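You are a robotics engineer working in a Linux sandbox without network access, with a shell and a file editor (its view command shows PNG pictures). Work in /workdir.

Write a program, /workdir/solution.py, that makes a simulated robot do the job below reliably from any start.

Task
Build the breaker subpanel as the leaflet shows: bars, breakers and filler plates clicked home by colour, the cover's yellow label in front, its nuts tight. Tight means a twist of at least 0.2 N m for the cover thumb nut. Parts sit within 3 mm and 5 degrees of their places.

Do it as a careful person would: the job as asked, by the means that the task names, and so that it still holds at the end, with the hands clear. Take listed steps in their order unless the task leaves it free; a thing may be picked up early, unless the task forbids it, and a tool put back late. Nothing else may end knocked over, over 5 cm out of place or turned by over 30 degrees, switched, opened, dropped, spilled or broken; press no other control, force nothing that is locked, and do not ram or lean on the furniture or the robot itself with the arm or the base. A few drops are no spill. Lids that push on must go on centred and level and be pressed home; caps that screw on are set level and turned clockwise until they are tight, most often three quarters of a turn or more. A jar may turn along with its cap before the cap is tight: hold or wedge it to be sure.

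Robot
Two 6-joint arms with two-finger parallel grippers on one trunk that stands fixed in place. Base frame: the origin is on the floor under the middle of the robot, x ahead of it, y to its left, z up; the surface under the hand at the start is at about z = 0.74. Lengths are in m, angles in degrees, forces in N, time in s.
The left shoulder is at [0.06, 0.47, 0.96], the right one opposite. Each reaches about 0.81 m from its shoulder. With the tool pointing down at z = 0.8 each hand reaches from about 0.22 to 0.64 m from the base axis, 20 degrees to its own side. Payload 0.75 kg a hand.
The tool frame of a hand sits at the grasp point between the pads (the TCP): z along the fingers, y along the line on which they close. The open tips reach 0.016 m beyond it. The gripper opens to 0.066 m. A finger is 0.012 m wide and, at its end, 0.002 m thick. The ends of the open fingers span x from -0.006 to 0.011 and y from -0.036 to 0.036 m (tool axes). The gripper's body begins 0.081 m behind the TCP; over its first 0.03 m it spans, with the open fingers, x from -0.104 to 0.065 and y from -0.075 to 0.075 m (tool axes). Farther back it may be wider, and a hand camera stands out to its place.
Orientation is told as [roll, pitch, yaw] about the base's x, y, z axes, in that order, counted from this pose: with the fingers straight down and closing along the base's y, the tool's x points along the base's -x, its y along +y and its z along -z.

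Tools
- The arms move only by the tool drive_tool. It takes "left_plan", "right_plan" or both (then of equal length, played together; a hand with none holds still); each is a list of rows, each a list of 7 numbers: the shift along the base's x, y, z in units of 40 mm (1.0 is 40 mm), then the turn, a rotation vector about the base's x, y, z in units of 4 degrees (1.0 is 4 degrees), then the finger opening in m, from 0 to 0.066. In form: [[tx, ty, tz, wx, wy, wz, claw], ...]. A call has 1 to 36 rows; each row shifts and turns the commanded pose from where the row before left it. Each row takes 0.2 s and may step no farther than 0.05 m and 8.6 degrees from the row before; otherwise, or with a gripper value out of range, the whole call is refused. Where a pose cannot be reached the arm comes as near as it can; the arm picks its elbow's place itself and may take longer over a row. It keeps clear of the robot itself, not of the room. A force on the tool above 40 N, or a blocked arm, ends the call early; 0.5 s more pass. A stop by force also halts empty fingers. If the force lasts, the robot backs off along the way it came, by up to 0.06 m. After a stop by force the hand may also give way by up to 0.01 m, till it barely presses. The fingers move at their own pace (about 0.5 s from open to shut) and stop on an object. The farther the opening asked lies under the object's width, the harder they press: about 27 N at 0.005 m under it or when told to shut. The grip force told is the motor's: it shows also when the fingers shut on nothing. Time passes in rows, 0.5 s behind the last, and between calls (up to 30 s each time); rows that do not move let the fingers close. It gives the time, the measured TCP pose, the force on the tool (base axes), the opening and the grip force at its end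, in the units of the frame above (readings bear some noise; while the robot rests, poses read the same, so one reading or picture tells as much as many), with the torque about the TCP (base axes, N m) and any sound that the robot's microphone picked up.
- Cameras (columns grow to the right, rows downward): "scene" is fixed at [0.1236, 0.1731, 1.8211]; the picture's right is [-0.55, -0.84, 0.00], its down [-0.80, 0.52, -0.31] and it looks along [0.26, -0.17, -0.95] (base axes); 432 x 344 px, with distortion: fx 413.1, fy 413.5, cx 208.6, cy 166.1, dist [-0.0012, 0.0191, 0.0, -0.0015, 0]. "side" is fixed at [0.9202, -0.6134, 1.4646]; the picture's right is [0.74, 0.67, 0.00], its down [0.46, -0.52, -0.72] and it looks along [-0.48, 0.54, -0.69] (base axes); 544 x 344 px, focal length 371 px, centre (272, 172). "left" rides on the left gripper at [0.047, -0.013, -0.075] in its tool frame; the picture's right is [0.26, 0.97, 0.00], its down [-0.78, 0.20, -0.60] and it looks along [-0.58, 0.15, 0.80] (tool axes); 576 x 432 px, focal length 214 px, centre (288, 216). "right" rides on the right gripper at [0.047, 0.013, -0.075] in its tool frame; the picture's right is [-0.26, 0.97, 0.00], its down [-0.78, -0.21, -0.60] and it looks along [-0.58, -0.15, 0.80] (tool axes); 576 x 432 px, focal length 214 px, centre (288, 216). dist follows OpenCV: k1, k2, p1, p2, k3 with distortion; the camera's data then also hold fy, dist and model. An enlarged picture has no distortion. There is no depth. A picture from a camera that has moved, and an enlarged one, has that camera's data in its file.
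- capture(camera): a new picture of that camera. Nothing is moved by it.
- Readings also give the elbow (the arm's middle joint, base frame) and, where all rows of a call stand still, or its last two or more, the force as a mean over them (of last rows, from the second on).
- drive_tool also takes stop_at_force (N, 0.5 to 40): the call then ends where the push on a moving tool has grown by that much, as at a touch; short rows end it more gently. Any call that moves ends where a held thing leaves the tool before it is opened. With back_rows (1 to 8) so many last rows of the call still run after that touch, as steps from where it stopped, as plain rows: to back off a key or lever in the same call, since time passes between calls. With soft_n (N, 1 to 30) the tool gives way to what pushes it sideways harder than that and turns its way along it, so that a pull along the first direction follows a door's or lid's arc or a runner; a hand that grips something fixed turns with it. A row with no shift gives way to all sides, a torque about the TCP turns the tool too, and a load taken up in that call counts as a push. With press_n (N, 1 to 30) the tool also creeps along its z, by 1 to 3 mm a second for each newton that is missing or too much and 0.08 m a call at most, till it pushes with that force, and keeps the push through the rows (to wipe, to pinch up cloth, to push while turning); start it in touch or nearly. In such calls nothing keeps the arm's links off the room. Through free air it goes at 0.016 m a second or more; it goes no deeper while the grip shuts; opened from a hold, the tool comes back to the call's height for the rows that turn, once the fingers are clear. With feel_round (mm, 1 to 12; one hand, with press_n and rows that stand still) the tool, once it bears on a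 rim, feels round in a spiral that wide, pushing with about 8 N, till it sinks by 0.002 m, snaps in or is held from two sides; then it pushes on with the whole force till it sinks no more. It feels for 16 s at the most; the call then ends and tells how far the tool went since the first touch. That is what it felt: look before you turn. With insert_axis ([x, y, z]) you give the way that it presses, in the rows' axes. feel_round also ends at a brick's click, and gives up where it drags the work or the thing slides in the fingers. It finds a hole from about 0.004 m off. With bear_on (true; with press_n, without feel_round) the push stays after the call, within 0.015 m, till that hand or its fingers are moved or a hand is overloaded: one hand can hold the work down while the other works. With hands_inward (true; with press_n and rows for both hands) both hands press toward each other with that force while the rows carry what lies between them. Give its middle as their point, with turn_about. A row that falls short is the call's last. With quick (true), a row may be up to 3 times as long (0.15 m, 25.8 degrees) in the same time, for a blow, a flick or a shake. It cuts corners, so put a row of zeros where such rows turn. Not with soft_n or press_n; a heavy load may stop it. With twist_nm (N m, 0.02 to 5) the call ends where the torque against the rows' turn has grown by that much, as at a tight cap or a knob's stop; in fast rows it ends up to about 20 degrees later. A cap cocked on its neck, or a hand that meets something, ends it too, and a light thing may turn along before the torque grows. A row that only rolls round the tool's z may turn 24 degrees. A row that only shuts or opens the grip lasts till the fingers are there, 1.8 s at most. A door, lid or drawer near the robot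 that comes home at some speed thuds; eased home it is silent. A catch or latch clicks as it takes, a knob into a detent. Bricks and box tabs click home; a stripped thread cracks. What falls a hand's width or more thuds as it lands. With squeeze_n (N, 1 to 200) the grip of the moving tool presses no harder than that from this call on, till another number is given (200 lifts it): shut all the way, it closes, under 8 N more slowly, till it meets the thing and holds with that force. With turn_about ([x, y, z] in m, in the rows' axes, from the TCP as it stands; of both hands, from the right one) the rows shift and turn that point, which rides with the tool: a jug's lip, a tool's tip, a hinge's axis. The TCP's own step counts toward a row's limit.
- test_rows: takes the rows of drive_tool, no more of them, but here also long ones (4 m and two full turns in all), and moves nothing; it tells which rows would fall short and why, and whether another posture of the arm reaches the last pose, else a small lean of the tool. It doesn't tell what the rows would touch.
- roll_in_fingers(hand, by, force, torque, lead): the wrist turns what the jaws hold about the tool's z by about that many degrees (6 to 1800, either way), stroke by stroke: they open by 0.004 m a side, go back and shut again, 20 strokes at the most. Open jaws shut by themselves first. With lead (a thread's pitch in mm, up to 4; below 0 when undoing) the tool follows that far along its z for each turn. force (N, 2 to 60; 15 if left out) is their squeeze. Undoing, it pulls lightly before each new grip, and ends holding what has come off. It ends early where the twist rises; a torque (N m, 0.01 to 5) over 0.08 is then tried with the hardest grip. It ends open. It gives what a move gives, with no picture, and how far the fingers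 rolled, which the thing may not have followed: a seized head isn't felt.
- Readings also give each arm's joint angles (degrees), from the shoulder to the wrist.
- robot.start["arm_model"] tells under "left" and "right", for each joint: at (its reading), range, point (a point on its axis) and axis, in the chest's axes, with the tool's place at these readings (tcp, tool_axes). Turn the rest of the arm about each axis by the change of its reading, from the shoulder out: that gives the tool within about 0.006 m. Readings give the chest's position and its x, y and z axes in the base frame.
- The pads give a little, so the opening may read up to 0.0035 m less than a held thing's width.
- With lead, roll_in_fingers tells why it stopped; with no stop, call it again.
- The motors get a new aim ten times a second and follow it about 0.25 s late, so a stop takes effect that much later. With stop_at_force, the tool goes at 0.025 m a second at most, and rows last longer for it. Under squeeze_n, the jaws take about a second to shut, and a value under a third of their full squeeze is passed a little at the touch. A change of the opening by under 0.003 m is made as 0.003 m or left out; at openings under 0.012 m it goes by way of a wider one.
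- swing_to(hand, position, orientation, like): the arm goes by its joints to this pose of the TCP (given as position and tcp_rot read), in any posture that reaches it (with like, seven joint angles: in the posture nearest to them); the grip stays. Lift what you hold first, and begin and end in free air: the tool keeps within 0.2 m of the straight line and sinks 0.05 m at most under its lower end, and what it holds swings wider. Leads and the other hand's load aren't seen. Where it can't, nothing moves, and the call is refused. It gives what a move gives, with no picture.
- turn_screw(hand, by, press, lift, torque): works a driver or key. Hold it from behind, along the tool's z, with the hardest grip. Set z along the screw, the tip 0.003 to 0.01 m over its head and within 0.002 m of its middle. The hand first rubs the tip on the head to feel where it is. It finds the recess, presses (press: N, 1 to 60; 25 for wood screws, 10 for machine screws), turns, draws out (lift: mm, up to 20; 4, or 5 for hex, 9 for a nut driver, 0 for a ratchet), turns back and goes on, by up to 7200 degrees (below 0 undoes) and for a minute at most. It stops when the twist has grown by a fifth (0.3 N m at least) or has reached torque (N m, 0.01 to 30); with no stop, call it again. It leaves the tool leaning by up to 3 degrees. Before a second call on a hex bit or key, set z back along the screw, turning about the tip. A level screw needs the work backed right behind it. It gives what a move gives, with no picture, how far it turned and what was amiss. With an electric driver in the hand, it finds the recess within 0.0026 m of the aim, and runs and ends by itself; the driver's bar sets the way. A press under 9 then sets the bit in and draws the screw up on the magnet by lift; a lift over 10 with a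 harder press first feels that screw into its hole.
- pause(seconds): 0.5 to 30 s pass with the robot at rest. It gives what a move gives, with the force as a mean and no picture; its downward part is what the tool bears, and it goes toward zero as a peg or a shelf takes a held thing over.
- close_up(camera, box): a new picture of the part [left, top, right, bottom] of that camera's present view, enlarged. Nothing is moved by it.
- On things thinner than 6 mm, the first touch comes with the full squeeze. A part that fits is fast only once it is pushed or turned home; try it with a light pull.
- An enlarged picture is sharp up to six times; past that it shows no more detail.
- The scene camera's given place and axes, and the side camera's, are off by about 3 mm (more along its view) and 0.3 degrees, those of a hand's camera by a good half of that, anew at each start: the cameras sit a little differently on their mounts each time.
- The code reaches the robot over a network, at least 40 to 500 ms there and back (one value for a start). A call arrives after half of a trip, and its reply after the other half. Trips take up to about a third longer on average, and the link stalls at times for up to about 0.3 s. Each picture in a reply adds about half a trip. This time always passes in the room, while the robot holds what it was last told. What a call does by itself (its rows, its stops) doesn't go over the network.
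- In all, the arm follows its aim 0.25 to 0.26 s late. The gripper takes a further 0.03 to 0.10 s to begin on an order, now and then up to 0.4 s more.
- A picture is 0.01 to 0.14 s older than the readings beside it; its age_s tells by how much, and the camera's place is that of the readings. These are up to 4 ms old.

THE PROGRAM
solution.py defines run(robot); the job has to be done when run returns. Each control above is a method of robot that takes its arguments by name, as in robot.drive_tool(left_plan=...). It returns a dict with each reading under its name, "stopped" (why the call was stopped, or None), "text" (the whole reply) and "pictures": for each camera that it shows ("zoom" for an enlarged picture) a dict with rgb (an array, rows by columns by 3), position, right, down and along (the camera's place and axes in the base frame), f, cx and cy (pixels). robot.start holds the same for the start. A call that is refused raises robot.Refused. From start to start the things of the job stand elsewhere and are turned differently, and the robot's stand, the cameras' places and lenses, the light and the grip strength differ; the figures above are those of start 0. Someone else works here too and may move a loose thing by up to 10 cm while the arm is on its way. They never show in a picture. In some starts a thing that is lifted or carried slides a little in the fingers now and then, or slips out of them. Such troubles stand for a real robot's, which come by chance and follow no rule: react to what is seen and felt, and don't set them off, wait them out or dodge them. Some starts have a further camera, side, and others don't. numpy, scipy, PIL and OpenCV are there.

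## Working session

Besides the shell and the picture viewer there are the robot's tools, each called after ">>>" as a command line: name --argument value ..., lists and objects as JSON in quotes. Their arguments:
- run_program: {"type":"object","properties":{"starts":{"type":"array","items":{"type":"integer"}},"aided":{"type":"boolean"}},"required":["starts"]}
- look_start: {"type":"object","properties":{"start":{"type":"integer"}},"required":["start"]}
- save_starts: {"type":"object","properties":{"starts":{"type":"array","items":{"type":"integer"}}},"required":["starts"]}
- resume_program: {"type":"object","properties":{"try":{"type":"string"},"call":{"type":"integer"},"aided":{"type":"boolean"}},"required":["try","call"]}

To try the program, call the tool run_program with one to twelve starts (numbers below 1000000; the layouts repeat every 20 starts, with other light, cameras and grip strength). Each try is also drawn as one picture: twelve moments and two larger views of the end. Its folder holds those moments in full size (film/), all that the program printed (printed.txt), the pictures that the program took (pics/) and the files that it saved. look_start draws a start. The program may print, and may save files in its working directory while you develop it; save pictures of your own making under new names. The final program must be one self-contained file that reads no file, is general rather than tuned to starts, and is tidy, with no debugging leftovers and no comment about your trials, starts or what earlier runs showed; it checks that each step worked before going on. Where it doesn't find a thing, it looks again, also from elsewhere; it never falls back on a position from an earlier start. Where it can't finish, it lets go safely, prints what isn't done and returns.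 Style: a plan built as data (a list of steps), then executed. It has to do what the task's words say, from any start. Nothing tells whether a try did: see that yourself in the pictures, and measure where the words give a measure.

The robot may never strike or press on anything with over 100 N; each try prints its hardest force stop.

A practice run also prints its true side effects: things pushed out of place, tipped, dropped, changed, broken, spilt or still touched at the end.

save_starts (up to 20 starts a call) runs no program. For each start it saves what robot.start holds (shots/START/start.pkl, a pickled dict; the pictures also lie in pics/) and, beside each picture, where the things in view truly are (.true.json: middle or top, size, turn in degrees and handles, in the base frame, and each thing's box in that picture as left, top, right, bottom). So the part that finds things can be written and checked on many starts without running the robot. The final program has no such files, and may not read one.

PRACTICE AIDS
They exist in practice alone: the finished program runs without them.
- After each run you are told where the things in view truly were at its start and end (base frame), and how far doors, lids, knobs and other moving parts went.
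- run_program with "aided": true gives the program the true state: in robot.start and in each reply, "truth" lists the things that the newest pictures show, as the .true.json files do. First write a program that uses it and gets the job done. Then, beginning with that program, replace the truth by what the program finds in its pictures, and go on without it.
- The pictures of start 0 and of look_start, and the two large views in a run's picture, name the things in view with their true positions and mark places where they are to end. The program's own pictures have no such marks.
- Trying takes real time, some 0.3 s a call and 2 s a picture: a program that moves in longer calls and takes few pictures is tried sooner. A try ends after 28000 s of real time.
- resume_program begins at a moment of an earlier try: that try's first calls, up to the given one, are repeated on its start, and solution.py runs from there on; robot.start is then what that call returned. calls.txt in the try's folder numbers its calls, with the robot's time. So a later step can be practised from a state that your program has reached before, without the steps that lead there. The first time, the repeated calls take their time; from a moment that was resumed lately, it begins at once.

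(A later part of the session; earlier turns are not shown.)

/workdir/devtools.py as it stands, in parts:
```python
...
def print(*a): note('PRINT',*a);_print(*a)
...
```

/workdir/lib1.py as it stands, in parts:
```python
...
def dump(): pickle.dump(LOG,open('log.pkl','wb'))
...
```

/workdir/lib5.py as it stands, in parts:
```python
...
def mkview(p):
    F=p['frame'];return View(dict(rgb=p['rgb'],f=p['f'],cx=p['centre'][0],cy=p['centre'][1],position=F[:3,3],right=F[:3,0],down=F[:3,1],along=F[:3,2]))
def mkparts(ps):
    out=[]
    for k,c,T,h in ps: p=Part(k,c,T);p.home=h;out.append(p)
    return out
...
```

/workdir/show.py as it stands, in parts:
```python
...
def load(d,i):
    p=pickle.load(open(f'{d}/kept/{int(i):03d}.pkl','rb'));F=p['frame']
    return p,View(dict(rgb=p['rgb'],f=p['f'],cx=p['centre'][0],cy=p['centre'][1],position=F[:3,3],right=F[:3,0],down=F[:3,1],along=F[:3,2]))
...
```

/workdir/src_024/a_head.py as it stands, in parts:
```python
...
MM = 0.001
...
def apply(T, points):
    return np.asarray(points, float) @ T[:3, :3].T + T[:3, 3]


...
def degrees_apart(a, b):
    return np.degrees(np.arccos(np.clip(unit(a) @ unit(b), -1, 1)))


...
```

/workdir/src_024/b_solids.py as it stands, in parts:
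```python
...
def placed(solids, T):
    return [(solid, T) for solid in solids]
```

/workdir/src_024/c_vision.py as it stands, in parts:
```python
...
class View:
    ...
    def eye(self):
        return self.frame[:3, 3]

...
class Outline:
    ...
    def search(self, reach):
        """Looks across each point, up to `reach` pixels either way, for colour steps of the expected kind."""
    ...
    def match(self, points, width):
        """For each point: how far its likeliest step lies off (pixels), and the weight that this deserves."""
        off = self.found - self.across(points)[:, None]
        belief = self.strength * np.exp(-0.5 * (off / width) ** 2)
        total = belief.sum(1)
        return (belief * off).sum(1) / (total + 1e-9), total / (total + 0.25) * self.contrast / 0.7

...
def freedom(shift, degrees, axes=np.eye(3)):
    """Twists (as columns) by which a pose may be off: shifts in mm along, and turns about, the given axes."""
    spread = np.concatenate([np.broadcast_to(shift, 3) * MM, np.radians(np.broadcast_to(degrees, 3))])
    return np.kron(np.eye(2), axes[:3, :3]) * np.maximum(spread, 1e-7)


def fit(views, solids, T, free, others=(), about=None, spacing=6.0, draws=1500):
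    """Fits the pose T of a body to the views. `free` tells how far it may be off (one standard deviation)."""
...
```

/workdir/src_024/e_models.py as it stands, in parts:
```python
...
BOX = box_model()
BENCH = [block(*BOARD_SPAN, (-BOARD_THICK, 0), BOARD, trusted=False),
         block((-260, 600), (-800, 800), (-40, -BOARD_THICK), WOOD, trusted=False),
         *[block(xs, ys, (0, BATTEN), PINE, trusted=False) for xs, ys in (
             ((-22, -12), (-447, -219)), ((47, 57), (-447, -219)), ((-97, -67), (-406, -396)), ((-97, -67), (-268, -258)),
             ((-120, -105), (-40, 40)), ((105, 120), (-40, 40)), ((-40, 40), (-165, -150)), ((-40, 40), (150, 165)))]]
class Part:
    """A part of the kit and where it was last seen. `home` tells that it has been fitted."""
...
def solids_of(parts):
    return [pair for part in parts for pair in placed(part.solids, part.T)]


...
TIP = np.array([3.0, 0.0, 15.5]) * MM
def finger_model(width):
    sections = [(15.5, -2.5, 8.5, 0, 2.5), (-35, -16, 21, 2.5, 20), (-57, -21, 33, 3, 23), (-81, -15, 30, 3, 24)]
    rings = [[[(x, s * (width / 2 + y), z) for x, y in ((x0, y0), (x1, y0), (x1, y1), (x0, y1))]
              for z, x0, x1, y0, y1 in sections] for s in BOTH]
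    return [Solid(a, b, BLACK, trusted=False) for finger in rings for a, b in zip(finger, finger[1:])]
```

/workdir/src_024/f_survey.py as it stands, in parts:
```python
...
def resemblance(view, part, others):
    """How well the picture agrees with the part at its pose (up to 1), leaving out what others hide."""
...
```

>>> run_program --starts '[0,20,40,60,80,100]' --aided true

```text
start 0: the program ran to its end; ended at 600 s after 331 calls; force stops 0; side effects: none; picture: runs/025_start0/film.png
truly, at the start (base frame, m): panel cover middle [0.485, -0.315, 0.773], turned -90.0 degrees; twenty amp breaker middle [0.448, 0.25, 0.786], turned -90.0 degrees; twenty amp breaker middle [0.56, 0.31, 0.786], turned -90.0 degrees; thirty amp breaker middle [0.336, 0.37, 0.786], turned -90.0 degrees; fifteen amp breaker middle [0.56, 0.19, 0.786], turned -90.0 degrees; fifteen amp breaker middle [0.56, 0.37, 0.786], turned -90.0 degrees; twenty amp breaker middle [0.345, 0.318, 0.764], turned 35.0 degrees; fifteen amp breaker middle [0.448, 0.31, 0.786], turned -90.0 degrees; thirty amp breaker middle [0.56, 0.25, 0.786], turned -90.0 degrees; twenty amp breaker middle [0.448, 0.37, 0.786], turned -90.0 degrees; fifteen amp breaker middle [0.448, 0.19, 0.786], turned -90.0 degrees; main breaker middle [0.328, 0.214, 0.778], turned 38.0 degrees; neutral bar middle [0.32, 0.105, 0.76], turned 0.0 degrees; ground bar middle [0.326, -0.021, 0.758], turned 27.0 degrees; cover thumb nut middle [0.317, -0.155, 0.759], turned -90.0 degrees; cover thumb nut middle [0.317, -0.213, 0.759], turned -90.0 degrees
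truly, at the end (base frame, m): panel cover middle [0.489, 0.005, 0.815], turned -91.0 degrees; twenty amp breaker middle [0.448, 0.25, 0.786], turned -90.0 degrees; twenty amp breaker middle [0.56, 0.31, 0.786], turned -90.0 degrees; thirty amp breaker middle [0.336, 0.37, 0.786], turned -90.0 degrees; fifteen amp breaker middle [0.56, 0.19, 0.786], turned -90.0 degrees; fifteen amp breaker middle [0.56, 0.37, 0.786], turned -90.0 degrees; twenty amp breaker middle [0.345, 0.318, 0.764], turned 44.0 degrees; fifteen amp breaker middle [0.448, 0.31, 0.786], turned -90.0 degrees; thirty amp breaker middle [0.56, 0.25, 0.786], turned -90.0 degrees; twenty amp breaker middle [0.448, 0.37, 0.786], turned -90.0 degrees; fifteen amp breaker middle [0.448, 0.19, 0.786], turned -90.0 degrees; main breaker middle [0.328, 0.214, 0.778], turned 47.0 degrees; neutral bar middle [0.32, 0.105, 0.76], turned 0.0 degrees; ground bar middle [0.326, -0.021, 0.758], turned 38.0 degrees; cover thumb nut middle [0.317, -0.155, 0.759], turned -90.0 degrees; cover thumb nut middle [0.399, -0.127, 0.815], turned -109.0 degrees

start 20: the program ran to its end; ended at 688 s after 366 calls; force stops 0; side effects: none; picture: runs/025_start20/film.png
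truly, at the start (base frame, m): panel cover middle [0.485, -0.315, 0.773], turned -90.0 degrees; twenty amp breaker middle [0.448, 0.25, 0.786], turned -90.0 degrees; twenty amp breaker middle [0.56, 0.31, 0.786], turned -90.0 degrees; thirty amp breaker middle [0.336, 0.37, 0.786], turned -90.0 degrees; fifteen amp breaker middle [0.56, 0.19, 0.786], turned -90.0 degrees; fifteen amp breaker middle [0.56, 0.37, 0.786], turned -90.0 degrees; twenty amp breaker middle [0.345, 0.318, 0.764], turned 35.0 degrees; fifteen amp breaker middle [0.448, 0.31, 0.786], turned -90.0 degrees; thirty amp breaker middle [0.56, 0.25, 0.786], turned -90.0 degrees; twenty amp breaker middle [0.448, 0.37, 0.786], turned -90.0 degrees; fifteen amp breaker middle [0.448, 0.19, 0.786], turned -90.0 degrees; main breaker middle [0.328, 0.214, 0.778], turned 38.0 degrees; neutral bar middle [0.32, 0.105, 0.76], turned 0.0 degrees; ground bar middle [0.326, -0.021, 0.758], turned 27.0 degrees; cover thumb nut middle [0.317, -0.155, 0.759], turned -90.0 degrees; cover thumb nut middle [0.317, -0.213, 0.759], turned -90.0 degrees
truly, at the end (base frame, m): panel cover middle [0.49, 0.004, 0.815], turned -90.0 degrees; twenty amp breaker middle [0.448, 0.25, 0.786], turned -90.0 degrees; twenty amp breaker middle [0.56, 0.31, 0.786], turned -90.0 degrees; thirty amp breaker middle [0.336, 0.37, 0.786], turned -90.0 degrees; fifteen amp breaker middle [0.56, 0.19, 0.786], turned -90.0 degrees; fifteen amp breaker middle [0.56, 0.37, 0.786], turned -90.0 degrees; twenty amp breaker middle [0.346, 0.318, 0.764], turned 42.0 degrees; fifteen amp breaker middle [0.448, 0.31, 0.786], turned -90.0 degrees; thirty amp breaker middle [0.56, 0.25, 0.786], turned -90.0 degrees; twenty amp breaker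 middle [0.448, 0.37, 0.786], turned -90.0 degrees; fifteen amp breaker middle [0.448, 0.19, 0.786], turned -90.0 degrees; main breaker middle [0.329, 0.214, 0.778], turned 44.0 degrees; neutral bar middle [0.32, 0.105, 0.76], turned 0.0 degrees; ground bar middle [0.326, -0.021, 0.758], turned 36.0 degrees; cover thumb nut middle [0.579, -0.13, 0.815], turned -104.0 degrees; cover thumb nut middle [0.317, -0.213, 0.759], turned -90.0 degrees

start 40: the program ran to its end; ended at 577 s after 336 calls; force stops 0; side effects: none; picture: runs/025_start40/film.png
truly, at the start (base frame, m): panel cover middle [0.485, -0.315, 0.773], turned -90.0 degrees; twenty amp breaker middle [0.448, 0.25, 0.786], turned -90.0 degrees; twenty amp breaker middle [0.56, 0.31, 0.786], turned -90.0 degrees; thirty amp breaker middle [0.336, 0.37, 0.786], turned -90.0 degrees; fifteen amp breaker middle [0.56, 0.19, 0.786], turned -90.0 degrees; fifteen amp breaker middle [0.56, 0.37, 0.786], turned -90.0 degrees; twenty amp breaker middle [0.345, 0.318, 0.764], turned 35.0 degrees; fifteen amp breaker middle [0.448, 0.31, 0.786], turned -90.0 degrees; thirty amp breaker middle [0.56, 0.25, 0.786], turned -90.0 degrees; twenty amp breaker middle [0.448, 0.37, 0.786], turned -90.0 degrees; fifteen amp breaker middle [0.448, 0.19, 0.786], turned -90.0 degrees; main breaker middle [0.328, 0.214, 0.778], turned 38.0 degrees; neutral bar middle [0.32, 0.105, 0.76], turned 0.0 degrees; ground bar middle [0.326, -0.021, 0.758], turned 27.0 degrees; cover thumb nut middle [0.317, -0.155, 0.759], turned -90.0 degrees; cover thumb nut middle [0.317, -0.213, 0.759], turned -90.0 degrees
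truly, at the end (base frame, m): panel cover middle [0.49, 0.004, 0.815], turned -90.0 degrees; twenty amp breaker middle [0.448, 0.25, 0.786], turned -90.0 degrees; twenty amp breaker middle [0.56, 0.31, 0.786], turned -90.0 degrees; thirty amp breaker middle [0.336, 0.37, 0.786], turned -90.0 degrees; fifteen amp breaker middle [0.56, 0.19, 0.786], turned -90.0 degrees; fifteen amp breaker middle [0.56, 0.37, 0.786], turned -90.0 degrees; twenty amp breaker middle [0.345, 0.318, 0.764], turned 43.0 degrees; fifteen amp breaker middle [0.448, 0.31, 0.786], turned -90.0 degrees; thirty amp breaker middle [0.56, 0.25, 0.786], turned -90.0 degrees; twenty amp breaker middle [0.448, 0.37, 0.786], turned -90.0 degrees; fifteen amp breaker middle [0.448, 0.19, 0.786], turned -90.0 degrees; main breaker middle [0.328, 0.214, 0.778], turned 46.0 degrees; neutral bar middle [0.32, 0.105, 0.76], turned 0.0 degrees; ground bar middle [0.326, -0.021, 0.758], turned 37.0 degrees; cover thumb nut middle [0.317, -0.155, 0.759], turned -90.0 degrees; cover thumb nut middle [0.402, -0.13, 0.815], turned -115.0 degrees

start 60: the program ran to its end; ended at 679 s after 370 calls; force stops 0; side effects: none; picture: runs/025_start60/film.png
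truly, at the start (base frame, m): panel cover middle [0.485, -0.315, 0.773], turned -90.0 degrees; twenty amp breaker middle [0.448, 0.25, 0.786], turned -90.0 degrees; twenty amp breaker middle [0.56, 0.31, 0.786], turned -90.0 degrees; thirty amp breaker middle [0.336, 0.37, 0.786], turned -90.0 degrees; fifteen amp breaker middle [0.56, 0.19, 0.786], turned -90.0 degrees; fifteen amp breaker middle [0.56, 0.37, 0.786], turned -90.0 degrees; twenty amp breaker middle [0.345, 0.318, 0.764], turned 35.0 degrees; fifteen amp breaker middle [0.448, 0.31, 0.786], turned -90.0 degrees; thirty amp breaker middle [0.56, 0.25, 0.786], turned -90.0 degrees; twenty amp breaker middle [0.448, 0.37, 0.786], turned -90.0 degrees; fifteen amp breaker middle [0.448, 0.19, 0.786], turned -90.0 degrees; main breaker middle [0.328, 0.214, 0.778], turned 38.0 degrees; neutral bar middle [0.32, 0.105, 0.76], turned 0.0 degrees; ground bar middle [0.326, -0.021, 0.758], turned 27.0 degrees; cover thumb nut middle [0.317, -0.155, 0.759], turned -90.0 degrees; cover thumb nut middle [0.317, -0.213, 0.759], turned -90.0 degrees
truly, at the end (base frame, m): panel cover middle [0.49, 0.005, 0.815], turned -90.0 degrees; twenty amp breaker middle [0.448, 0.25, 0.786], turned -90.0 degrees; twenty amp breaker middle [0.56, 0.31, 0.786], turned -90.0 degrees; thirty amp breaker middle [0.336, 0.37, 0.786], turned -90.0 degrees; fifteen amp breaker middle [0.56, 0.19, 0.786], turned -90.0 degrees; fifteen amp breaker middle [0.56, 0.37, 0.786], turned -90.0 degrees; twenty amp breaker middle [0.346, 0.318, 0.764], turned 41.0 degrees; fifteen amp breaker middle [0.448, 0.31, 0.786], turned -90.0 degrees; thirty amp breaker middle [0.56, 0.25, 0.786], turned -90.0 degrees; twenty amp breaker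 middle [0.448, 0.37, 0.786], turned -90.0 degrees; fifteen amp breaker middle [0.448, 0.19, 0.786], turned -90.0 degrees; main breaker middle [0.329, 0.214, 0.778], turned 44.0 degrees; neutral bar middle [0.32, 0.105, 0.76], turned 0.0 degrees; ground bar middle [0.326, -0.021, 0.758], turned 35.0 degrees; cover thumb nut middle [0.58, -0.129, 0.815], turned -123.0 degrees; cover thumb nut middle [0.317, -0.213, 0.759], turned -90.0 degrees

start 80: the program ran to its end; ended at 600 s after 338 calls; force stops 0; side effects: none; picture: runs/025_start80/film.png
truly, at the start (base frame, m): panel cover middle [0.485, -0.315, 0.773], turned -90.0 degrees; twenty amp breaker middle [0.448, 0.25, 0.786], turned -90.0 degrees; twenty amp breaker middle [0.56, 0.31, 0.786], turned -90.0 degrees; thirty amp breaker middle [0.336, 0.37, 0.786], turned -90.0 degrees; fifteen amp breaker middle [0.56, 0.19, 0.786], turned -90.0 degrees; fifteen amp breaker middle [0.56, 0.37, 0.786], turned -90.0 degrees; twenty amp breaker middle [0.345, 0.318, 0.764], turned 35.0 degrees; fifteen amp breaker middle [0.448, 0.31, 0.786], turned -90.0 degrees; thirty amp breaker middle [0.56, 0.25, 0.786], turned -90.0 degrees; twenty amp breaker middle [0.448, 0.37, 0.786], turned -90.0 degrees; fifteen amp breaker middle [0.448, 0.19, 0.786], turned -90.0 degrees; main breaker middle [0.328, 0.214, 0.778], turned 38.0 degrees; neutral bar middle [0.32, 0.105, 0.76], turned 0.0 degrees; ground bar middle [0.326, -0.021, 0.758], turned 27.0 degrees; cover thumb nut middle [0.317, -0.155, 0.759], turned -90.0 degrees; cover thumb nut middle [0.317, -0.213, 0.759], turned -90.0 degrees
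truly, at the end (base frame, m): panel cover middle [0.49, 0.004, 0.815], turned -90.0 degrees; twenty amp breaker middle [0.448, 0.25, 0.786], turned -90.0 degrees; twenty amp breaker middle [0.56, 0.31, 0.786], turned -90.0 degrees; thirty amp breaker middle [0.336, 0.37, 0.786], turned -90.0 degrees; fifteen amp breaker middle [0.56, 0.19, 0.786], turned -90.0 degrees; fifteen amp breaker middle [0.56, 0.37, 0.786], turned -90.0 degrees; twenty amp breaker middle [0.345, 0.318, 0.764], turned 43.0 degrees; fifteen amp breaker middle [0.448, 0.31, 0.786], turned -90.0 degrees; thirty amp breaker middle [0.56, 0.25, 0.786], turned -90.0 degrees; twenty amp breaker middle [0.448, 0.37, 0.786], turned -90.0 degrees; fifteen amp breaker middle [0.448, 0.19, 0.786], turned -90.0 degrees; main breaker middle [0.328, 0.214, 0.778], turned 46.0 degrees; neutral bar middle [0.32, 0.105, 0.76], turned 0.0 degrees; ground bar middle [0.326, -0.021, 0.758], turned 37.0 degrees; cover thumb nut middle [0.317, -0.155, 0.759], turned -90.0 degrees; cover thumb nut middle [0.402, -0.13, 0.815], turned -169.0 degrees

start 100: the program ran to its end; ended at 714 s after 369 calls; force stops 0; side effects: none; picture: runs/025_start100/film.png
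truly, at the start (base frame, m): panel cover middle [0.485, -0.315, 0.773], turned -90.0 degrees; twenty amp breaker middle [0.448, 0.25, 0.786], turned -90.0 degrees; twenty amp breaker middle [0.56, 0.31, 0.786], turned -90.0 degrees; thirty amp breaker middle [0.336, 0.37, 0.786], turned -90.0 degrees; fifteen amp breaker middle [0.56, 0.19, 0.786], turned -90.0 degrees; fifteen amp breaker middle [0.56, 0.37, 0.786], turned -90.0 degrees; twenty amp breaker middle [0.345, 0.318, 0.764], turned 35.0 degrees; fifteen amp breaker middle [0.448, 0.31, 0.786], turned -90.0 degrees; thirty amp breaker middle [0.56, 0.25, 0.786], turned -90.0 degrees; twenty amp breaker middle [0.448, 0.37, 0.786], turned -90.0 degrees; fifteen amp breaker middle [0.448, 0.19, 0.786], turned -90.0 degrees; main breaker middle [0.328, 0.214, 0.778], turned 38.0 degrees; neutral bar middle [0.32, 0.105, 0.76], turned 0.0 degrees; ground bar middle [0.326, -0.021, 0.758], turned 27.0 degrees; cover thumb nut middle [0.317, -0.155, 0.759], turned -90.0 degrees; cover thumb nut middle [0.317, -0.213, 0.759], turned -90.0 degrees
truly, at the end (base frame, m): panel cover middle [0.49, 0.005, 0.815], turned -90.0 degrees; twenty amp breaker middle [0.448, 0.25, 0.786], turned -90.0 degrees; twenty amp breaker middle [0.56, 0.31, 0.786], turned -90.0 degrees; thirty amp breaker middle [0.336, 0.37, 0.786], turned -90.0 degrees; fifteen amp breaker middle [0.56, 0.19, 0.786], turned -90.0 degrees; fifteen amp breaker middle [0.56, 0.37, 0.786], turned -90.0 degrees; twenty amp breaker middle [0.345, 0.318, 0.764], turned 41.0 degrees; fifteen amp breaker middle [0.448, 0.31, 0.786], turned -90.0 degrees; thirty amp breaker middle [0.56, 0.25, 0.786], turned -90.0 degrees; twenty amp breaker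 middle [0.448, 0.37, 0.786], turned -90.0 degrees; fifteen amp breaker middle [0.448, 0.19, 0.786], turned -90.0 degrees; main breaker middle [0.329, 0.214, 0.778], turned 44.0 degrees; neutral bar middle [0.32, 0.105, 0.76], turned 0.0 degrees; ground bar middle [0.326, -0.021, 0.758], turned 35.0 degrees; cover thumb nut middle [0.579, -0.129, 0.815], turned -124.0 degrees; cover thumb nut middle [0.317, -0.213, 0.759], turned -90.0 degrees
```

```bash
cd /workdir; for s in 0 20 40 60 80 100; do echo "== $s"; f=runs/025_start$s/log.txt; grep "STROKE\|YAW\|^G \|OPEN\|Trace\|Error" $f | tr '\n' ' '; echo; awk '/^SLOW/{printf "%s:%s:%s ", $4,$8,$6}' $f; echo; awk '/^UNDONE/{printf "\nU%s ",$2} /^PROC/{printf "%s %s/%s y%s | ", ($3==0?$2:""),$5,$6,$10}' $f; echo; done
```

```text
== 0
STROKE right 240.0 lean 0 YAW0 -90.0 YAWSTOP -88.0 G 26.8 24.400000000000002 OPEN -97.0 
2.0:-56.0:0.07 3.8:-58.0:0.06 5.9:-60.0:0.05 7.9:-62.0:0.05 10.0:-64.0:0.08 11.6:-66.0:0.05 13.7:-68.0:0.05 15.6:-70.0:0.06 17.9:-72.0:-0.04 19.8:-74.0:0.02 21.8:-77.0:0.0 23.4:-78.0:0.03 26.0:-81.0:0.03 27.6:-83.0:0.01 29.1:-84.0:0.16 31.2:-86.0:0.12 32.7:-88.0:0.2 34.6:-89.0:0.27 36.1:-91.0:0.31 38.0:-93.0:0.32 39.9:-93.0:0.28 41.7:-95.0:0.33 44.0:-96.0:0.32 45.9:-96.0:0.28 48.1:-96.0:0.33 50.6:-96.0:0.25 52.4:-97.0:0.26 54.5:-97.0:0.18 56.6:-97.0:0.18 59.4:-97.0:0.07 61.2:-97.0:0.09 

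U-53.0 
U-69.0 fast 0.34/0.34 y-100.0 |  0.34/0.34 y-101.0 |  0.33/0.33 y-102.0 |  0.3/0.3 y-102.0 |  0.31/0.31 y-103.0 | 
U-71.0 slow 0.3/0.3 y-100.0 |  0.41/0.41 y-102.0 |  0.34/0.34 y-104.0 |  0.4/0.4 y-105.0 |  0.33/0.33 y-105.0 | 
U-105.0 hold 0.39/0.24 y-106.0 |  0.37/0.24 y-107.0 |  0.4/0.24 y-108.0 |  0.34/0.26 y-108.0 |  0.32/0.19 y-109.0 | 
== 20
STROKE right 142.5 lean 30 YAW0 -90.0 YAWSTOP -94.0 G 28.8 24.799999999999997 OPEN -102.0 
2.1:-61.0:0.1 4.7:-63.0:0.08 6.0:-65.0:0.04 8.4:-67.0:0.07 10.7:-69.0:0.06 12.0:-70.0:0.04 14.3:-73.0:0.04 16.1:-75.0:0.07 18.2:-77.0:0.02 20.1:-79.0:0.05 22.3:-81.0:0.06 24.4:-83.0:0.07 26.6:-85.0:0.1 27.8:-86.0:0.16 30.1:-86.0:0.09 32.1:-87.0:0.17 34.0:-87.0:0.11 36.4:-87.0:0.06 38.5:-87.0:0.1 40.3:-88.0:0.21 41.9:-89.0:0.24 43.5:-90.0:0.26 45.6:-92.0:0.26 47.7:-93.0:0.28 49.5:-94.0:0.33 51.6:-95.0:0.31 53.4:-97.0:0.34 55.4:-98.0:0.38 57.1:-99.0:0.38 58.9:-100.0:0.46 61.1:-102.0:0.45 

U-59.0 
U-57.0 fast 0.39/0.39 y-95.0 |  0.07/0.07 y-103.0 |  0.15/0.15 y-103.0 |  0.14/0.14 y-104.0 |  0.18/0.18 y-104.0 | 
U-85.0 slow 0.1/0.1 y-103.0 |  0.08/0.08 y-104.0 |  0.2/0.2 y-105.0 |  0.12/0.12 y-106.0 |  0.18/0.18 y-106.0 | 
U-85.0 hold 0.14/0.08 y-103.0 |  0.11/0.06 y-104.0 |  0.19/0.12 y-104.0 |  0.19/0.11 y-104.0 |  0.16/0.16 y-104.0 | 
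== 40
STROKE right 240.0 lean 0 YAW0 -90.0 YAWSTOP -100.0 G 33.3 24.9 OPEN -107.0 
1.9:-75.0:0.08 3.9:-77.0:0.07 6.1:-79.0:-0.01 7.7:-81.0:0.01 9.7:-83.0:0.1 11.2:-84.0:0.11 12.9:-86.0:0.18 14.9:-88.0:0.18 16.4:-89.0:0.24 18.7:-91.0:0.22 20.5:-91.0:0.24 22.7:-91.0:0.2 25.1:-91.0:0.18 27.3:-92.0:0.1 28.9:-92.0:0.15 30.5:-92.0:0.26 32.5:-93.0:0.23 33.8:-93.0:0.34 36.1:-95.0:0.28 37.9:-97.0:0.33 39.6:-98.0:0.35 41.6:-99.0:0.35 43.5:-101.0:0.39 45.1:-101.0:0.49 47.3:-103.0:0.42 48.7:-104.0:0.51 51.1:-105.0:0.47 53.4:-106.0:0.44 55.6:-106.0:0.37 57.9:-106.0:0.34 59.8:-106.0:0.35 

U-73.0 
U-70.0 fast 0.46/0.46 y-105.0 |  0.43/0.43 y-106.0 |  0.47/0.47 y-112.0 |  0.28/0.28 y-112.0 |  0.24/0.24 y-113.0 | 
U-112.0 slow 0.37/0.37 y-113.0 |  0.15/0.15 y-113.0 |  0.18/0.18 y-114.0 |  0.16/0.16 y-114.0 |  0.12/0.12 y-115.0 | 
U-114.0 hold 0.09/0.1 y-114.0 |  0.19/0.06 y-114.0 |  0.19/0.11 y-114.0 |  0.14/0.06 y-115.0 |  0.15/0.08 y-115.0 | 
== 60
STROKE right 142.5 lean 30 YAW0 -91.0 YAWSTOP -113.0 G 32.1 24.799999999999997 OPEN -119.0 
2.1:-89.0:0.06 3.9:-91.0:0.1 5.7:-92.0:0.09 7.9:-95.0:0.09 9.8:-96.0:0.04 11.9:-98.0:0.07 13.6:-100.0:0.1 15.7:-102.0:0.11 17.7:-103.0:0.15 19.8:-103.0:0.07 21.8:-103.0:0.05 24.0:-103.0:-0.02 25.5:-103.0:0.07 27.4:-103.0:0.12 29.0:-104.0:0.16 31.0:-106.0:0.16 32.8:-107.0:0.22 35.1:-109.0:0.2 36.8:-110.0:0.24 38.9:-112.0:0.25 40.9:-113.0:0.3 42.7:-115.0:0.31 44.6:-116.0:0.36 46.4:-117.0:0.36 47.8:-118.0:0.36 50.2:-118.0:0.39 52.5:-118.0:0.33 54.5:-119.0:0.31 56.4:-119.0:0.31 58.9:-119.0:0.24 60.8:-119.0:0.26 

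U-87.0 
U-83.0 fast 0.3/0.3 y-120.0 |  0.38/0.38 y-121.0 |  0.4/0.4 y-121.0 |  0.42/0.42 y-122.0 |  0.36/0.36 y-122.0 | 
U-84.0 slow 0.36/0.36 y-120.0 |  0.34/0.34 y-121.0 |  0.41/0.41 y-121.0 |  0.39/0.39 y-122.0 |  0.34/0.34 y-123.0 | 
U-86.0 hold 0.37/0.23 y-120.0 |  0.45/0.3 y-122.0 |  0.36/0.23 y-122.0 |  0.36/0.19 y-123.0 |  0.39/0.23 y-123.0 | 
== 80
STROKE right 240.0 lean 0 YAW0 -90.0 YAWSTOP -154.0 G 27.6 24.799999999999997 OPEN -159.0 
1.8:-135.0:-0.01 3.6:-137.0:-0.01 5.5:-139.0:0.05 7.3:-141.0:0.03 9.4:-143.0:0.12 11.0:-144.0:0.17 13.1:-145.0:0.19 15.1:-145.0:0.13 17.4:-145.0:0.08 19.2:-145.0:0.09 21.4:-145.0:0.06 23.1:-145.0:0.15 24.8:-146.0:0.16 26.7:-147.0:0.26 28.6:-148.0:0.21 30.5:-149.0:0.24 32.3:-151.0:0.27 34.0:-152.0:0.35 36.0:-153.0:0.28 37.8:-154.0:0.34 39.7:-156.0:0.34 41.4:-157.0:0.44 43.5:-157.0:0.36 45.9:-158.0:0.34 48.2:-158.0:0.35 50.3:-158.0:0.23 52.7:-158.0:0.23 54.6:-158.0:0.24 56.9:-159.0:0.22 59.1:-159.0:0.16 61.0:-159.0:0.2 

U-133.0 
U-131.0 fast 0.26/0.26 y-157.0 |  0.29/0.29 y-158.0 |  0.29/0.29 y-158.0 |  0.11/0.11 y-164.0 |  0.08/0.08 y-164.0 | 
U-164.0 slow 0.37/0.37 y-164.0 |  0.41/0.41 y-165.0 |  0.37/0.37 y-166.0 |  0.35/0.35 y-166.0 |  0.37/0.37 y-167.0 | 
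U-166.0 hold 0.36/0.22 y-167.0 |  0.41/0.25 y-168.0 |  0.24/0.2 y-168.0 |  0.32/0.27 y-169.0 |  0.31/0.24 y-169.0 | 
== 100
STROKE right 142.5 lean 30 YAW0 -87.0 YAWSTOP -112.0 G 33.1 24.9 OPEN -122.0 
2.1:-88.0:0.1 3.7:-89.0:0.07 5.6:-91.0:0.11 7.6:-93.0:0.08 9.8:-95.0:0.03 11.8:-97.0:0.05 13.8:-99.0:0.07 15.7:-101.0:0.13 17.6:-103.0:0.13 19.6:-104.0:0.11 21.9:-104.0:0.08 24.1:-105.0:0.04 25.6:-105.0:0.08 27.9:-105.0:0.05 29.5:-106.0:0.17 31.6:-107.0:0.16 33.4:-109.0:0.18 35.0:-110.0:0.21 37.0:-112.0:0.2 39.0:-113.0:0.3 40.6:-114.0:0.32 42.7:-116.0:0.36 44.7:-117.0:0.35 46.5:-119.0:0.39 48.5:-120.0:0.41 50.8:-121.0:0.3 52.6:-121.0:0.41 54.8:-122.0:0.36 56.7:-122.0:0.35 59.0:-122.0:0.35 61.1:-122.0:0.35 

U-86.0 
U-86.0 fast 0.39/0.39 y-121.0 |  0.38/0.38 y-124.0 |  0.42/0.42 y-124.0 |  0.37/0.37 y-124.0 |  0.34/0.34 y-124.0 | 
U-86.0 slow 0.39/0.39 y-121.0 |  0.3/0.3 y-122.0 |  0.34/0.34 y-122.0 |  0.38/0.38 y-123.0 |  0.41/0.41 y-124.0 | 
U-87.0 hold 0.37/0.21 y-121.0 |  0.44/0.2 y-123.0 |  0.26/0.23 y-123.0 |  0.29/0.1 y-124.0 |  0.33/0.15 y-124.0 | 
```

```bash
cd /workdir
for f in runs/023*/log.txt; do grep -q "^turned" $f || continue; echo $f; grep "^turned\|^stroke" $f | awk '/^stroke/{printf "\n%s: ",$4} /^turned/{ if ($6==0 || $4>0.21) printf "tw%s:%s ",$4,($6==0?"STOP":"no")}'; echo; done; grep -h "wind 0.44" runs/024*/log.txt | sed 's/.*w //' | awk '{printf "%s ", $2}' | fold -w 200
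```

```text
runs/023_start0/log.txt

0.0: tw0.20:STOP tw0.20:STOP tw0.15:STOP tw0.20:STOP tw0.20:STOP tw0.25:STOP tw0.30:STOP tw0.40:STOP 
19.999999999999993: tw0.20:STOP tw0.20:STOP tw0.15:STOP tw0.20:STOP tw0.25:STOP tw0.30:no tw0.40:no 
runs/023_start20/log.txt

0.0: tw0.10:STOP tw0.10:STOP tw0.15:STOP tw0.20:STOP tw0.20:STOP tw0.25:STOP tw0.30:STOP tw0.40:STOP 
runs/023_start3/log.txt

0.0: tw0.12:STOP tw0.12:STOP tw0.15:STOP tw0.20:STOP tw0.20:STOP tw0.25:STOP tw0.30:STOP tw0.40:STOP 
39.99999999999999: tw0.25:no tw0.30:no tw0.40:no 
runs/023_start40/log.txt

0.0: tw0.20:STOP tw0.25:STOP tw0.30:STOP tw0.40:no 
19.999999999999993: tw0.15:STOP tw0.15:STOP tw0.15:STOP tw0.20:STOP tw0.25:STOP tw0.30:no tw0.40:no 
0.35 -0.07 0.23 0.26 0.27 0.33 0.28 0.2 0.23 0.34 0.21 0.24 0.47 0.44 0.25 0.18 0.33 0.32 0.35 0.29 0.11 0.15 0.19 0.16 0.26 0.22 0.3 0.29 0.34 0.33 0.41 -0.03 0.18 0.23 0.36 0.39 0.21 0.22 0.15 0.07 
0.35 0.25 0.32 0.39 0.13 0.11 0.11 0.1 0.35 0.29 0.31 0.26 0.22 0.21 0.25 0.32 0.34 0.29 0.15 0.15 0.4 0.33 0.19 0.21 0.4 0.25 0.46 0.38 0.25 0.25 0.39 0.36 0.12 0.04 0.32 0.31 0.34 0.11 0.27 0.25 0.3
7 0.29 0.35 0.39 
```

```bash
cd /workdir; cat > t31.py <<'E'
exec(open('/workdir/lib5.py').read())
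import re
def cases(run):
    for d in sorted(glob.glob('/workdir/runs/'+run)):
        L=open(d+'/log.txt').read().splitlines()
        for i,l in enumerate(L):
            m=re.match(r'\s+\[pic (\d+)',l)
            if m and i+2<len(L) and L[i+1].startswith('in hand') and 'TRUE' in L[i+2]:
                t=re.search(r'TRUE (.*?) \[(.*?)\] yaw (\S+) tilt (\S+)',L[i+2])
                yield d,int(m[1]),t[1],np.array(t[2].split(),float),float(t[3]),float(t[4])
out=[]
for d,k,name,c,yaw,tilt in list(cases('024*'))[int(sys.argv[1])::2]:
    if 'breaker' not in name: continue
    K=pickle.load(open(f'{d}/kept/{k:03d}.pkl','rb'));v=mkview(K);parts=mkparts(K['parts'])
    tip=apply(K['tool'],TIP);kind,col,_=K['fits'][0]
    p=min((q for q in parts if q.kind==kind and not q.home),key=lambda q:np.linalg.norm(q.middle-tip))
    sc=placed(BOX+BENCH,np.eye(4))+placed(finger_model(K['width']),K['tool'])+solids_of(q for q in parts if q is not p)
    res=[(p.T,0,resemblance(v,p,sc),0)]
    for sh,dg in ((1.5,3),(4,9)):
        f=fit([v],p.solids,p.T,freedom(sh,dg),sc,tip,4);res.append((f.T,f.share,resemblance(v,Part(kind,col,f.T),sc),f.count))
    out.append((d[-3:],k,kind,c,tilt,degrees_apart(K['tool'][:3,2],-Z),[(Part(kind,col,T).middle/MM-c,degrees_apart(T[:3,2],Z),s,r,n) for T,s,r,n in res]))
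pickle.dump(out,open(f'v/inhand{sys.argv[1]}.pkl','wb'))
E
(python3 t31.py 0 & python3 t31.py 1; wait); cat > t32.py <<'E'
import pickle,numpy as np
np.set_printoptions(precision=1,suppress=True,linewidth=200)
O=pickle.load(open('v/inhand0.pkl','rb'))+pickle.load(open('v/inhand1.pkl','rb'))
print(len(O))
for j,n in enumerate(('prior','tight','wide')):
    e=np.array([[*o[6][j][0],o[6][j][1]-o[4]] for o in O]);print(n,'med',np.median(e,0),'sd',e.std(0),'p95',np.percentile(np.abs(e),95,0))
for o in O:
    if max(abs(r[1]-o[4]) for r in o[6][1:])>3.5 or max(np.abs(r[0]).max() for r in o[6][1:])>3.5:
        print(o[0],o[1],o[2],'tilt',o[4],'lean %.0f'%o[5],' | '.join('%s t%.0f s%.2f r%.2f n%d'%r for r in o[6]))
E
python3 t32.py
```

```text
181
prior med [ 0.4  0.2 -1.1 -0.5] sd [1.5 1.6 1.3 1.4] p95 [3.3 2.8 3.6 1.9]
tight med [ 0.2  0.1 -1.   0.5] sd [0.8 0.8 0.7 1.3] p95 [1.6 1.4 1.9 2.9]
wide med [ 0.2  0.2 -1.1  0.7] sd [1.6 1.  1.4 2. ] p95 [2.9 2.  3.3 6. ]
102 25 breaker tilt 1.0 lean 49 [ 2.2  0.8 -1. ] t0 s0.00 r0.62 n0 | [-0.3 -0.1 -0.9] t1 s0.56 r0.67 n28 | [1.8 0.4 4.7] t5 s0.50 r0.65 n29
102 29 breaker tilt 10.0 lean 42 [ 4.   0.2 -3.7] t0 s0.00 r0.70 n0 | [ 3.2 -0.  -4.6] t3 s0.61 r0.69 n36 | [ 3.   0.2 -4.5] t4 s0.58 r0.70 n35
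104 14 main tilt 90.0 lean 0 [-5.  -0.3 -0.5] t90 s0.00 r0.76 n0 | [-1.2  1.1 -0.1] t94 s0.70 r0.86 n166 | [-1.2  1.2 -0. ] t95 s0.70 r0.86 n166
104 20 breaker tilt 0.0 lean 49 [-3.2 -1.  -1.8] t1 s0.00 r0.58 n0 | [-0.5  0.2 -0.8] t1 s0.63 r0.79 n44 | [ 3.2  0.  -3.6] t6 s0.59 r0.79 n41
104 38 breaker tilt 1.0 lean 20 [ 0.4 -0.8  0.1] t0 s0.00 r0.83 n0 | [-0.1 -0.8 -0.7] t1 s0.56 r0.85 n90 | [-6.2  3.1  5.5] t4 s0.50 r0.82 n78
105 69 breaker tilt 1.0 lean 20 [-1.3  0.2 -0.6] t0 s0.00 r0.86 n0 | [ 0.1  0.  -1.4] t1 s0.61 r0.86 n98 | [-5.8  2.7  4.1] t4 s0.58 r0.85 n94
110 19 breaker tilt 0.0 lean 20 [ 0.5  2.5 -1.6] t0 s0.00 r0.85 n0 | [ 0.1  1.9 -1.3] t2 s0.51 r0.87 n63 | [-2.5  1.6 -3.4] t7 s0.50 r0.88 n63
102 28 breaker tilt 1.0 lean 50 [ 1.1  1.8 -0.5] t0 s0.00 r0.68 n0 | [-0.6  0.8  0.1] t2 s0.61 r0.71 n35 | [ 4.6  0.3 -4.1] t9 s0.66 r0.70 n39
102 43 breaker tilt 0.0 lean 10 [1.3 0.8 3.6] t0 s0.00 r0.80 n0 | [ 1.3 -0.1  0.5] t1 s0.73 r0.85 n83 | [-1.8 -0.1  2. ] t4 s0.66 r0.85 n80
105 20 main tilt 1.0 lean 70 [ 1.8  2.1 -1. ] t0 s0.00 r0.79 n0 | [ 0.9  3.5 -1.7] t4 s0.73 r0.80 n158 | [ 1.1  3.8 -2. ] t5 s0.75 r0.80 n161
105 62 breaker tilt 0.0 lean 20 [-0.2 -0.  -0.5] t0 s0.00 r0.84 n0 | [-0.5  3.   0.1] t5 s0.51 r0.86 n95 | [-0.6  3.4  0.3] t7 s0.54 r0.85 n100
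105 76 breaker tilt 0.0 lean 10 [-1.6  0.4 -0.3] t0 s0.00 r0.85 n0 | [ 0.2 -0.3 -1.6] t1 s0.58 r0.85 n81 | [-9.   3.3  4.8] t11 s0.49 r0.83 n79
107 35 breaker tilt 1.0 lean 50 [-0.3  0.6 -0.5] t0 s0.00 r0.77 n0 | [-1.  -0.3 -0.8] t2 s0.66 r0.76 n51 | [ 2.4  0.2 -0.5] t7 s0.53 r0.77 n43
108 13 main tilt 1.0 lean 10 [-0.7 -0.7 -1.5] t1 s0.00 r0.88 n0 | [-0.   1.4 -1.8] t0 s0.58 r0.90 n140 | [-2.1  4.  -0.4] t7 s0.49 r0.89 n117
108 31 breaker tilt 1.0 lean 1 [-1.  -0.3 -1.7] t0 s0.00 r0.81 n0 | [-1.7  0.7 -0.6] t3 s0.57 r0.83 n58 | [-4.7  1.8 -1.6] t9 s0.56 r0.82 n64
108 37 breaker tilt 1.0 lean 69 [ 1.  -1.9 -2.2] t1 s0.00 r0.70 n0 | [-1.  -2.8 -1.4] t5 s0.76 r0.77 n149 | [-1.1 -3.2 -1.5] t5 s0.76 r0.77 n148
110 20 breaker tilt 2.0 lean 21 [ 2.   1.1 -1.2] t0 s0.00 r0.86 n0 | [-1.1  0.4 -1.7] t7 s0.43 r0.87 n60 | [-0.9  1.5 -2.3] t7 s0.53 r0.87 n66
110 44 breaker tilt 1.0 lean 10 [ 0.4  2.9 -1.8] t0 s0.00 r0.80 n0 | [-1.   1.3 -2.2] t3 s0.52 r0.85 n56 | [-4.4  1.9 -1.7] t9 s0.44 r0.85 n50
112 51 breaker tilt 0.0 lean 10 [-0.8  0.1 -0. ] t0 s0.00 r0.85 n0 | [ 0.2 -0.1 -1.3] t1 s0.62 r0.85 n85 | [-8.   3.4  7. ] t7 s0.54 r0.85 n79
113 22 breaker tilt 9.0 lean 46 [ 4.  -0.8 -4.3] t0 s0.00 r0.74 n0 | [ 3.  -0.4 -4.2] t1 s0.50 r0.73 n25 | [ 1.3 -0.1 -2.7] t6 s0.53 r0.74 n29
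115 52 breaker tilt 0.0 lean 70 [ 1.2  1.9 -2.3] t0 s0.00 r0.61 n0 | [ 1.  -1.   0.2] t4 s0.84 r0.79 n181 | [ 1.  -1.2  0.1] t5 s0.84 r0.78 n182
```

```bash
cd /workdir; sed -i 's/for sh,dg in ((1.5,3),(4,9)):/for sh,dg in ((1.5,3),(1.5,1.5),(1.2,.8),(2,1),(3,2),(4,9)):/; s/if .breaker. not in name: continue/if "cover" in name: continue/' t31.py; (python3 t31.py 0 & python3 t31.py 1; wait); cat > t32.py <<'E'
import pickle,numpy as np
np.set_printoptions(precision=2,suppress=True,linewidth=200)
A=pickle.load(open('v/inhand0.pkl','rb'))+pickle.load(open('v/inhand1.pkl','rb'))
for kinds in (('breaker',),('main',),('bar',),('nut',)):
  O=[o for o in A if o[2] in kinds and np.abs(o[6][0][0]).max()<15];print(kinds,len(O))
  for j,n in enumerate(('prior','1.5,3','1.5,1.5','1.2,.8','2,1','3,2','wide')):
    e=np.array([[*o[6][j][0],o[6][j][1]-o[4]] for o in O]);s=np.array([o[6][j][2] for o in O]);print('%8s'%n,'med',np.median(e,0),'sd',e.std(0),'p95',np.percentile(np.abs(e-np.median(e,0)),95,0),'max',np.abs(e-np.median(e,0)).max(0),'share',np.percentile(s,[0,5,50]))
E
python3 t32.py
```

```text
('breaker',) 164
   prior med [ 0.41  0.25 -1.22 -0.59] sd [1.42 1.57 1.34 1.41] p95 [3.23 2.85 2.59 1.37] max [4.13 3.66 6.4  9.06] share [0. 0. 0.]
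   1.5,3 med [ 0.23  0.11 -1.05  0.5 ] sd [0.87 0.73 0.74 1.31] p95 [1.62 1.27 1.32 2.34] max [3.   2.96 3.56 8.28] share [0.43 0.53 0.66]
 1.5,1.5 med [ 0.23  0.07 -1.07  0.35] sd [0.83 0.66 0.72 1.3 ] p95 [1.45 1.25 1.22 2.15] max [3.84 2.85 4.34 8.88] share [0.42 0.53 0.66]
  1.2,.8 med [ 0.33  0.06 -1.06 -0.05] sd [0.85 0.65 0.74 1.37] p95 [1.36 1.24 1.35 1.65] max [3.98 2.63 4.16 9.18] share [0.42 0.5  0.65]
     2,1 med [ 0.29  0.07 -1.09  0.12] sd [0.82 0.69 0.78 1.37] p95 [1.4  1.22 1.3  1.86] max [4.02 2.9  4.6  9.16] share [0.42 0.53 0.66]
     3,2 med [ 0.2   0.11 -1.05  0.47] sd [0.99 0.7  0.89 1.31] p95 [1.72 1.21 1.42 2.42] max [5.3  3.08 4.88 8.66] share [0.43 0.52 0.66]
    wide med [ 0.22  0.19 -1.1   0.67] sd [1.66 0.92 1.43 2.03] p95 [3.06 1.75 2.89 5.42] max [ 9.21  3.35  8.14 10.4 ] share [0.44 0.52 0.66]
('main',) 17
   prior med [ 0.53  0.07 -0.57 -0.37] sd [2.19 1.6  0.96 0.34] p95 [3.86 2.7  1.6  0.81] max [5.58 3.52 3.26 0.94] share [0. 0. 0.]
   1.5,3 med [-0.05 -0.11 -0.59  0.35] sd [0.46 1.09 0.64 1.27] p95 [1.03 1.94 1.25 2.9 ] max [1.14 3.62 1.26 4.02] share [0.46 0.56 0.73]
 1.5,1.5 med [-0.02 -0.16 -0.6   0.29] sd [0.45 1.04 0.6  1.02] p95 [0.9  1.94 1.24 2.24] max [1.18 3.4  1.25 3.18] share [0.46 0.56 0.72]
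  1.2,.8 med [-0.02 -0.16 -0.64  0.15] sd [0.45 1.   0.58 0.64] p95 [0.82 1.91 1.18 1.34] max [1.24 3.2  1.21 1.5 ] share [0.46 0.56 0.72]
     2,1 med [-0.01 -0.17 -0.58  0.19] sd [0.45 1.02 0.6  0.76] p95 [0.85 1.95 1.25 1.74] max [1.22 3.31 1.29 1.93] share [0.46 0.56 0.72]
     3,2 med [-0.04 -0.13 -0.58  0.29] sd [0.46 1.11 0.66 1.22] p95 [1.05 1.98 1.26 3.04] max [1.14 3.77 1.29 3.73] share [0.46 0.56 0.73]
    wide med [-0.09 -0.15 -0.5   0.37] sd [0.68 1.45 0.64 1.84] p95 [1.35 4.   1.39 4.62] max [2.02 4.2  1.55 5.82] share [0.46 0.49 0.73]
('bar',) 43
   prior med [0.36 0.49 0.08 0.04] sd [1.49 1.52 1.42 1.68] p95 [2.99 2.71 2.65 3.85] max [3.5  4.25 3.63 8.71] share [0. 0. 0.]
   1.5,3 med [ 0.12  0.24 -0.06  0.99] sd [0.71 0.72 1.12 1.85] p95 [1.5  1.89 2.02 3.69] max [2.06 2.17 3.49 6.43] share [0.32 0.33 0.66]
 1.5,1.5 med [ 0.08  0.15 -0.05  0.73] sd [0.93 0.78 1.12 1.95] p95 [1.89 1.9  2.06 3.47] max [3.91 2.23 3.24 9.2 ] share [0.31 0.32 0.66]
  1.2,.8 med [ 0.11  0.1  -0.    0.23] sd [0.97 0.8  1.14 1.77] p95 [1.82 1.81 2.27 3.25] max [4.13 2.37 3.12 9.06] share [0.31 0.32 0.66]
     2,1 med [ 0.08  0.12 -0.07  0.27] sd [0.97 0.79 1.11 1.86] p95 [1.87 1.92 1.79 3.26] max [4.17 2.36 3.38 9.11] share [0.31 0.32 0.66]
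     3,2 med [ 0.1   0.16 -0.1   0.56] sd [0.73 0.69 1.08 1.37] p95 [1.51 1.58 2.15 2.76] max [2.6  2.33 3.52 3.41] share [0.31 0.34 0.66]
    wide med [0.09 0.18 0.18 1.68] sd [1.61 1.13 1.96 4.39] p95 [3.69 2.24 4.53 8.78] max [ 6.26  4.42  6.76 15.57] share [0.32 0.34 0.66]
('nut',) 0
numpy/_core/fromnumeric.py:3860: RuntimeWarning: Mean of empty slice.
  return _methods._mean(a, axis=axis, dtype=dtype,
numpy/_core/_methods.py:144: RuntimeWarning: invalid value encountered in scalar divide
  ret = ret.dtype.type(ret / rcount)
numpy/_core/_methods.py:222: RuntimeWarning: Degrees of freedom <= 0 for slice
  ret = _var(a, axis=axis, dtype=dtype, out=out, ddof=ddof,
numpy/_core/_methods.py:180: RuntimeWarning: invalid value encountered in divide
  arrmean = um.true_divide(arrmean, div, out=arrmean,
numpy/_core/_methods.py:214: RuntimeWarning: invalid value encountered in scalar divide
  ret = ret.dtype.type(ret / rcount)
Traceback (most recent call last):
  File "/workdir/t32.py", line 7, in <module>
    e=np.array([[*o[6][j][0],o[6][j][1]-o[4]] for o in O]);s=np.array([o[6][j][2] for o in O]);print('%8s'%n,'med',np.median(e,0),'sd',e.std(0),'p95',np.percentile(np.abs(e-np.median(e,0)),95,0),'max',np.abs(e-np.median(e,0)).max(0),'share',np.percentile(s,[0,5,50]))
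                                                                                                                                                      ~~~~~~~~~~~~~^^^^^^^^^^^^^^^^^^^^^^^^^^^^^^^
IndexError: index -1 is out of bounds for axis 0 with size 0
```

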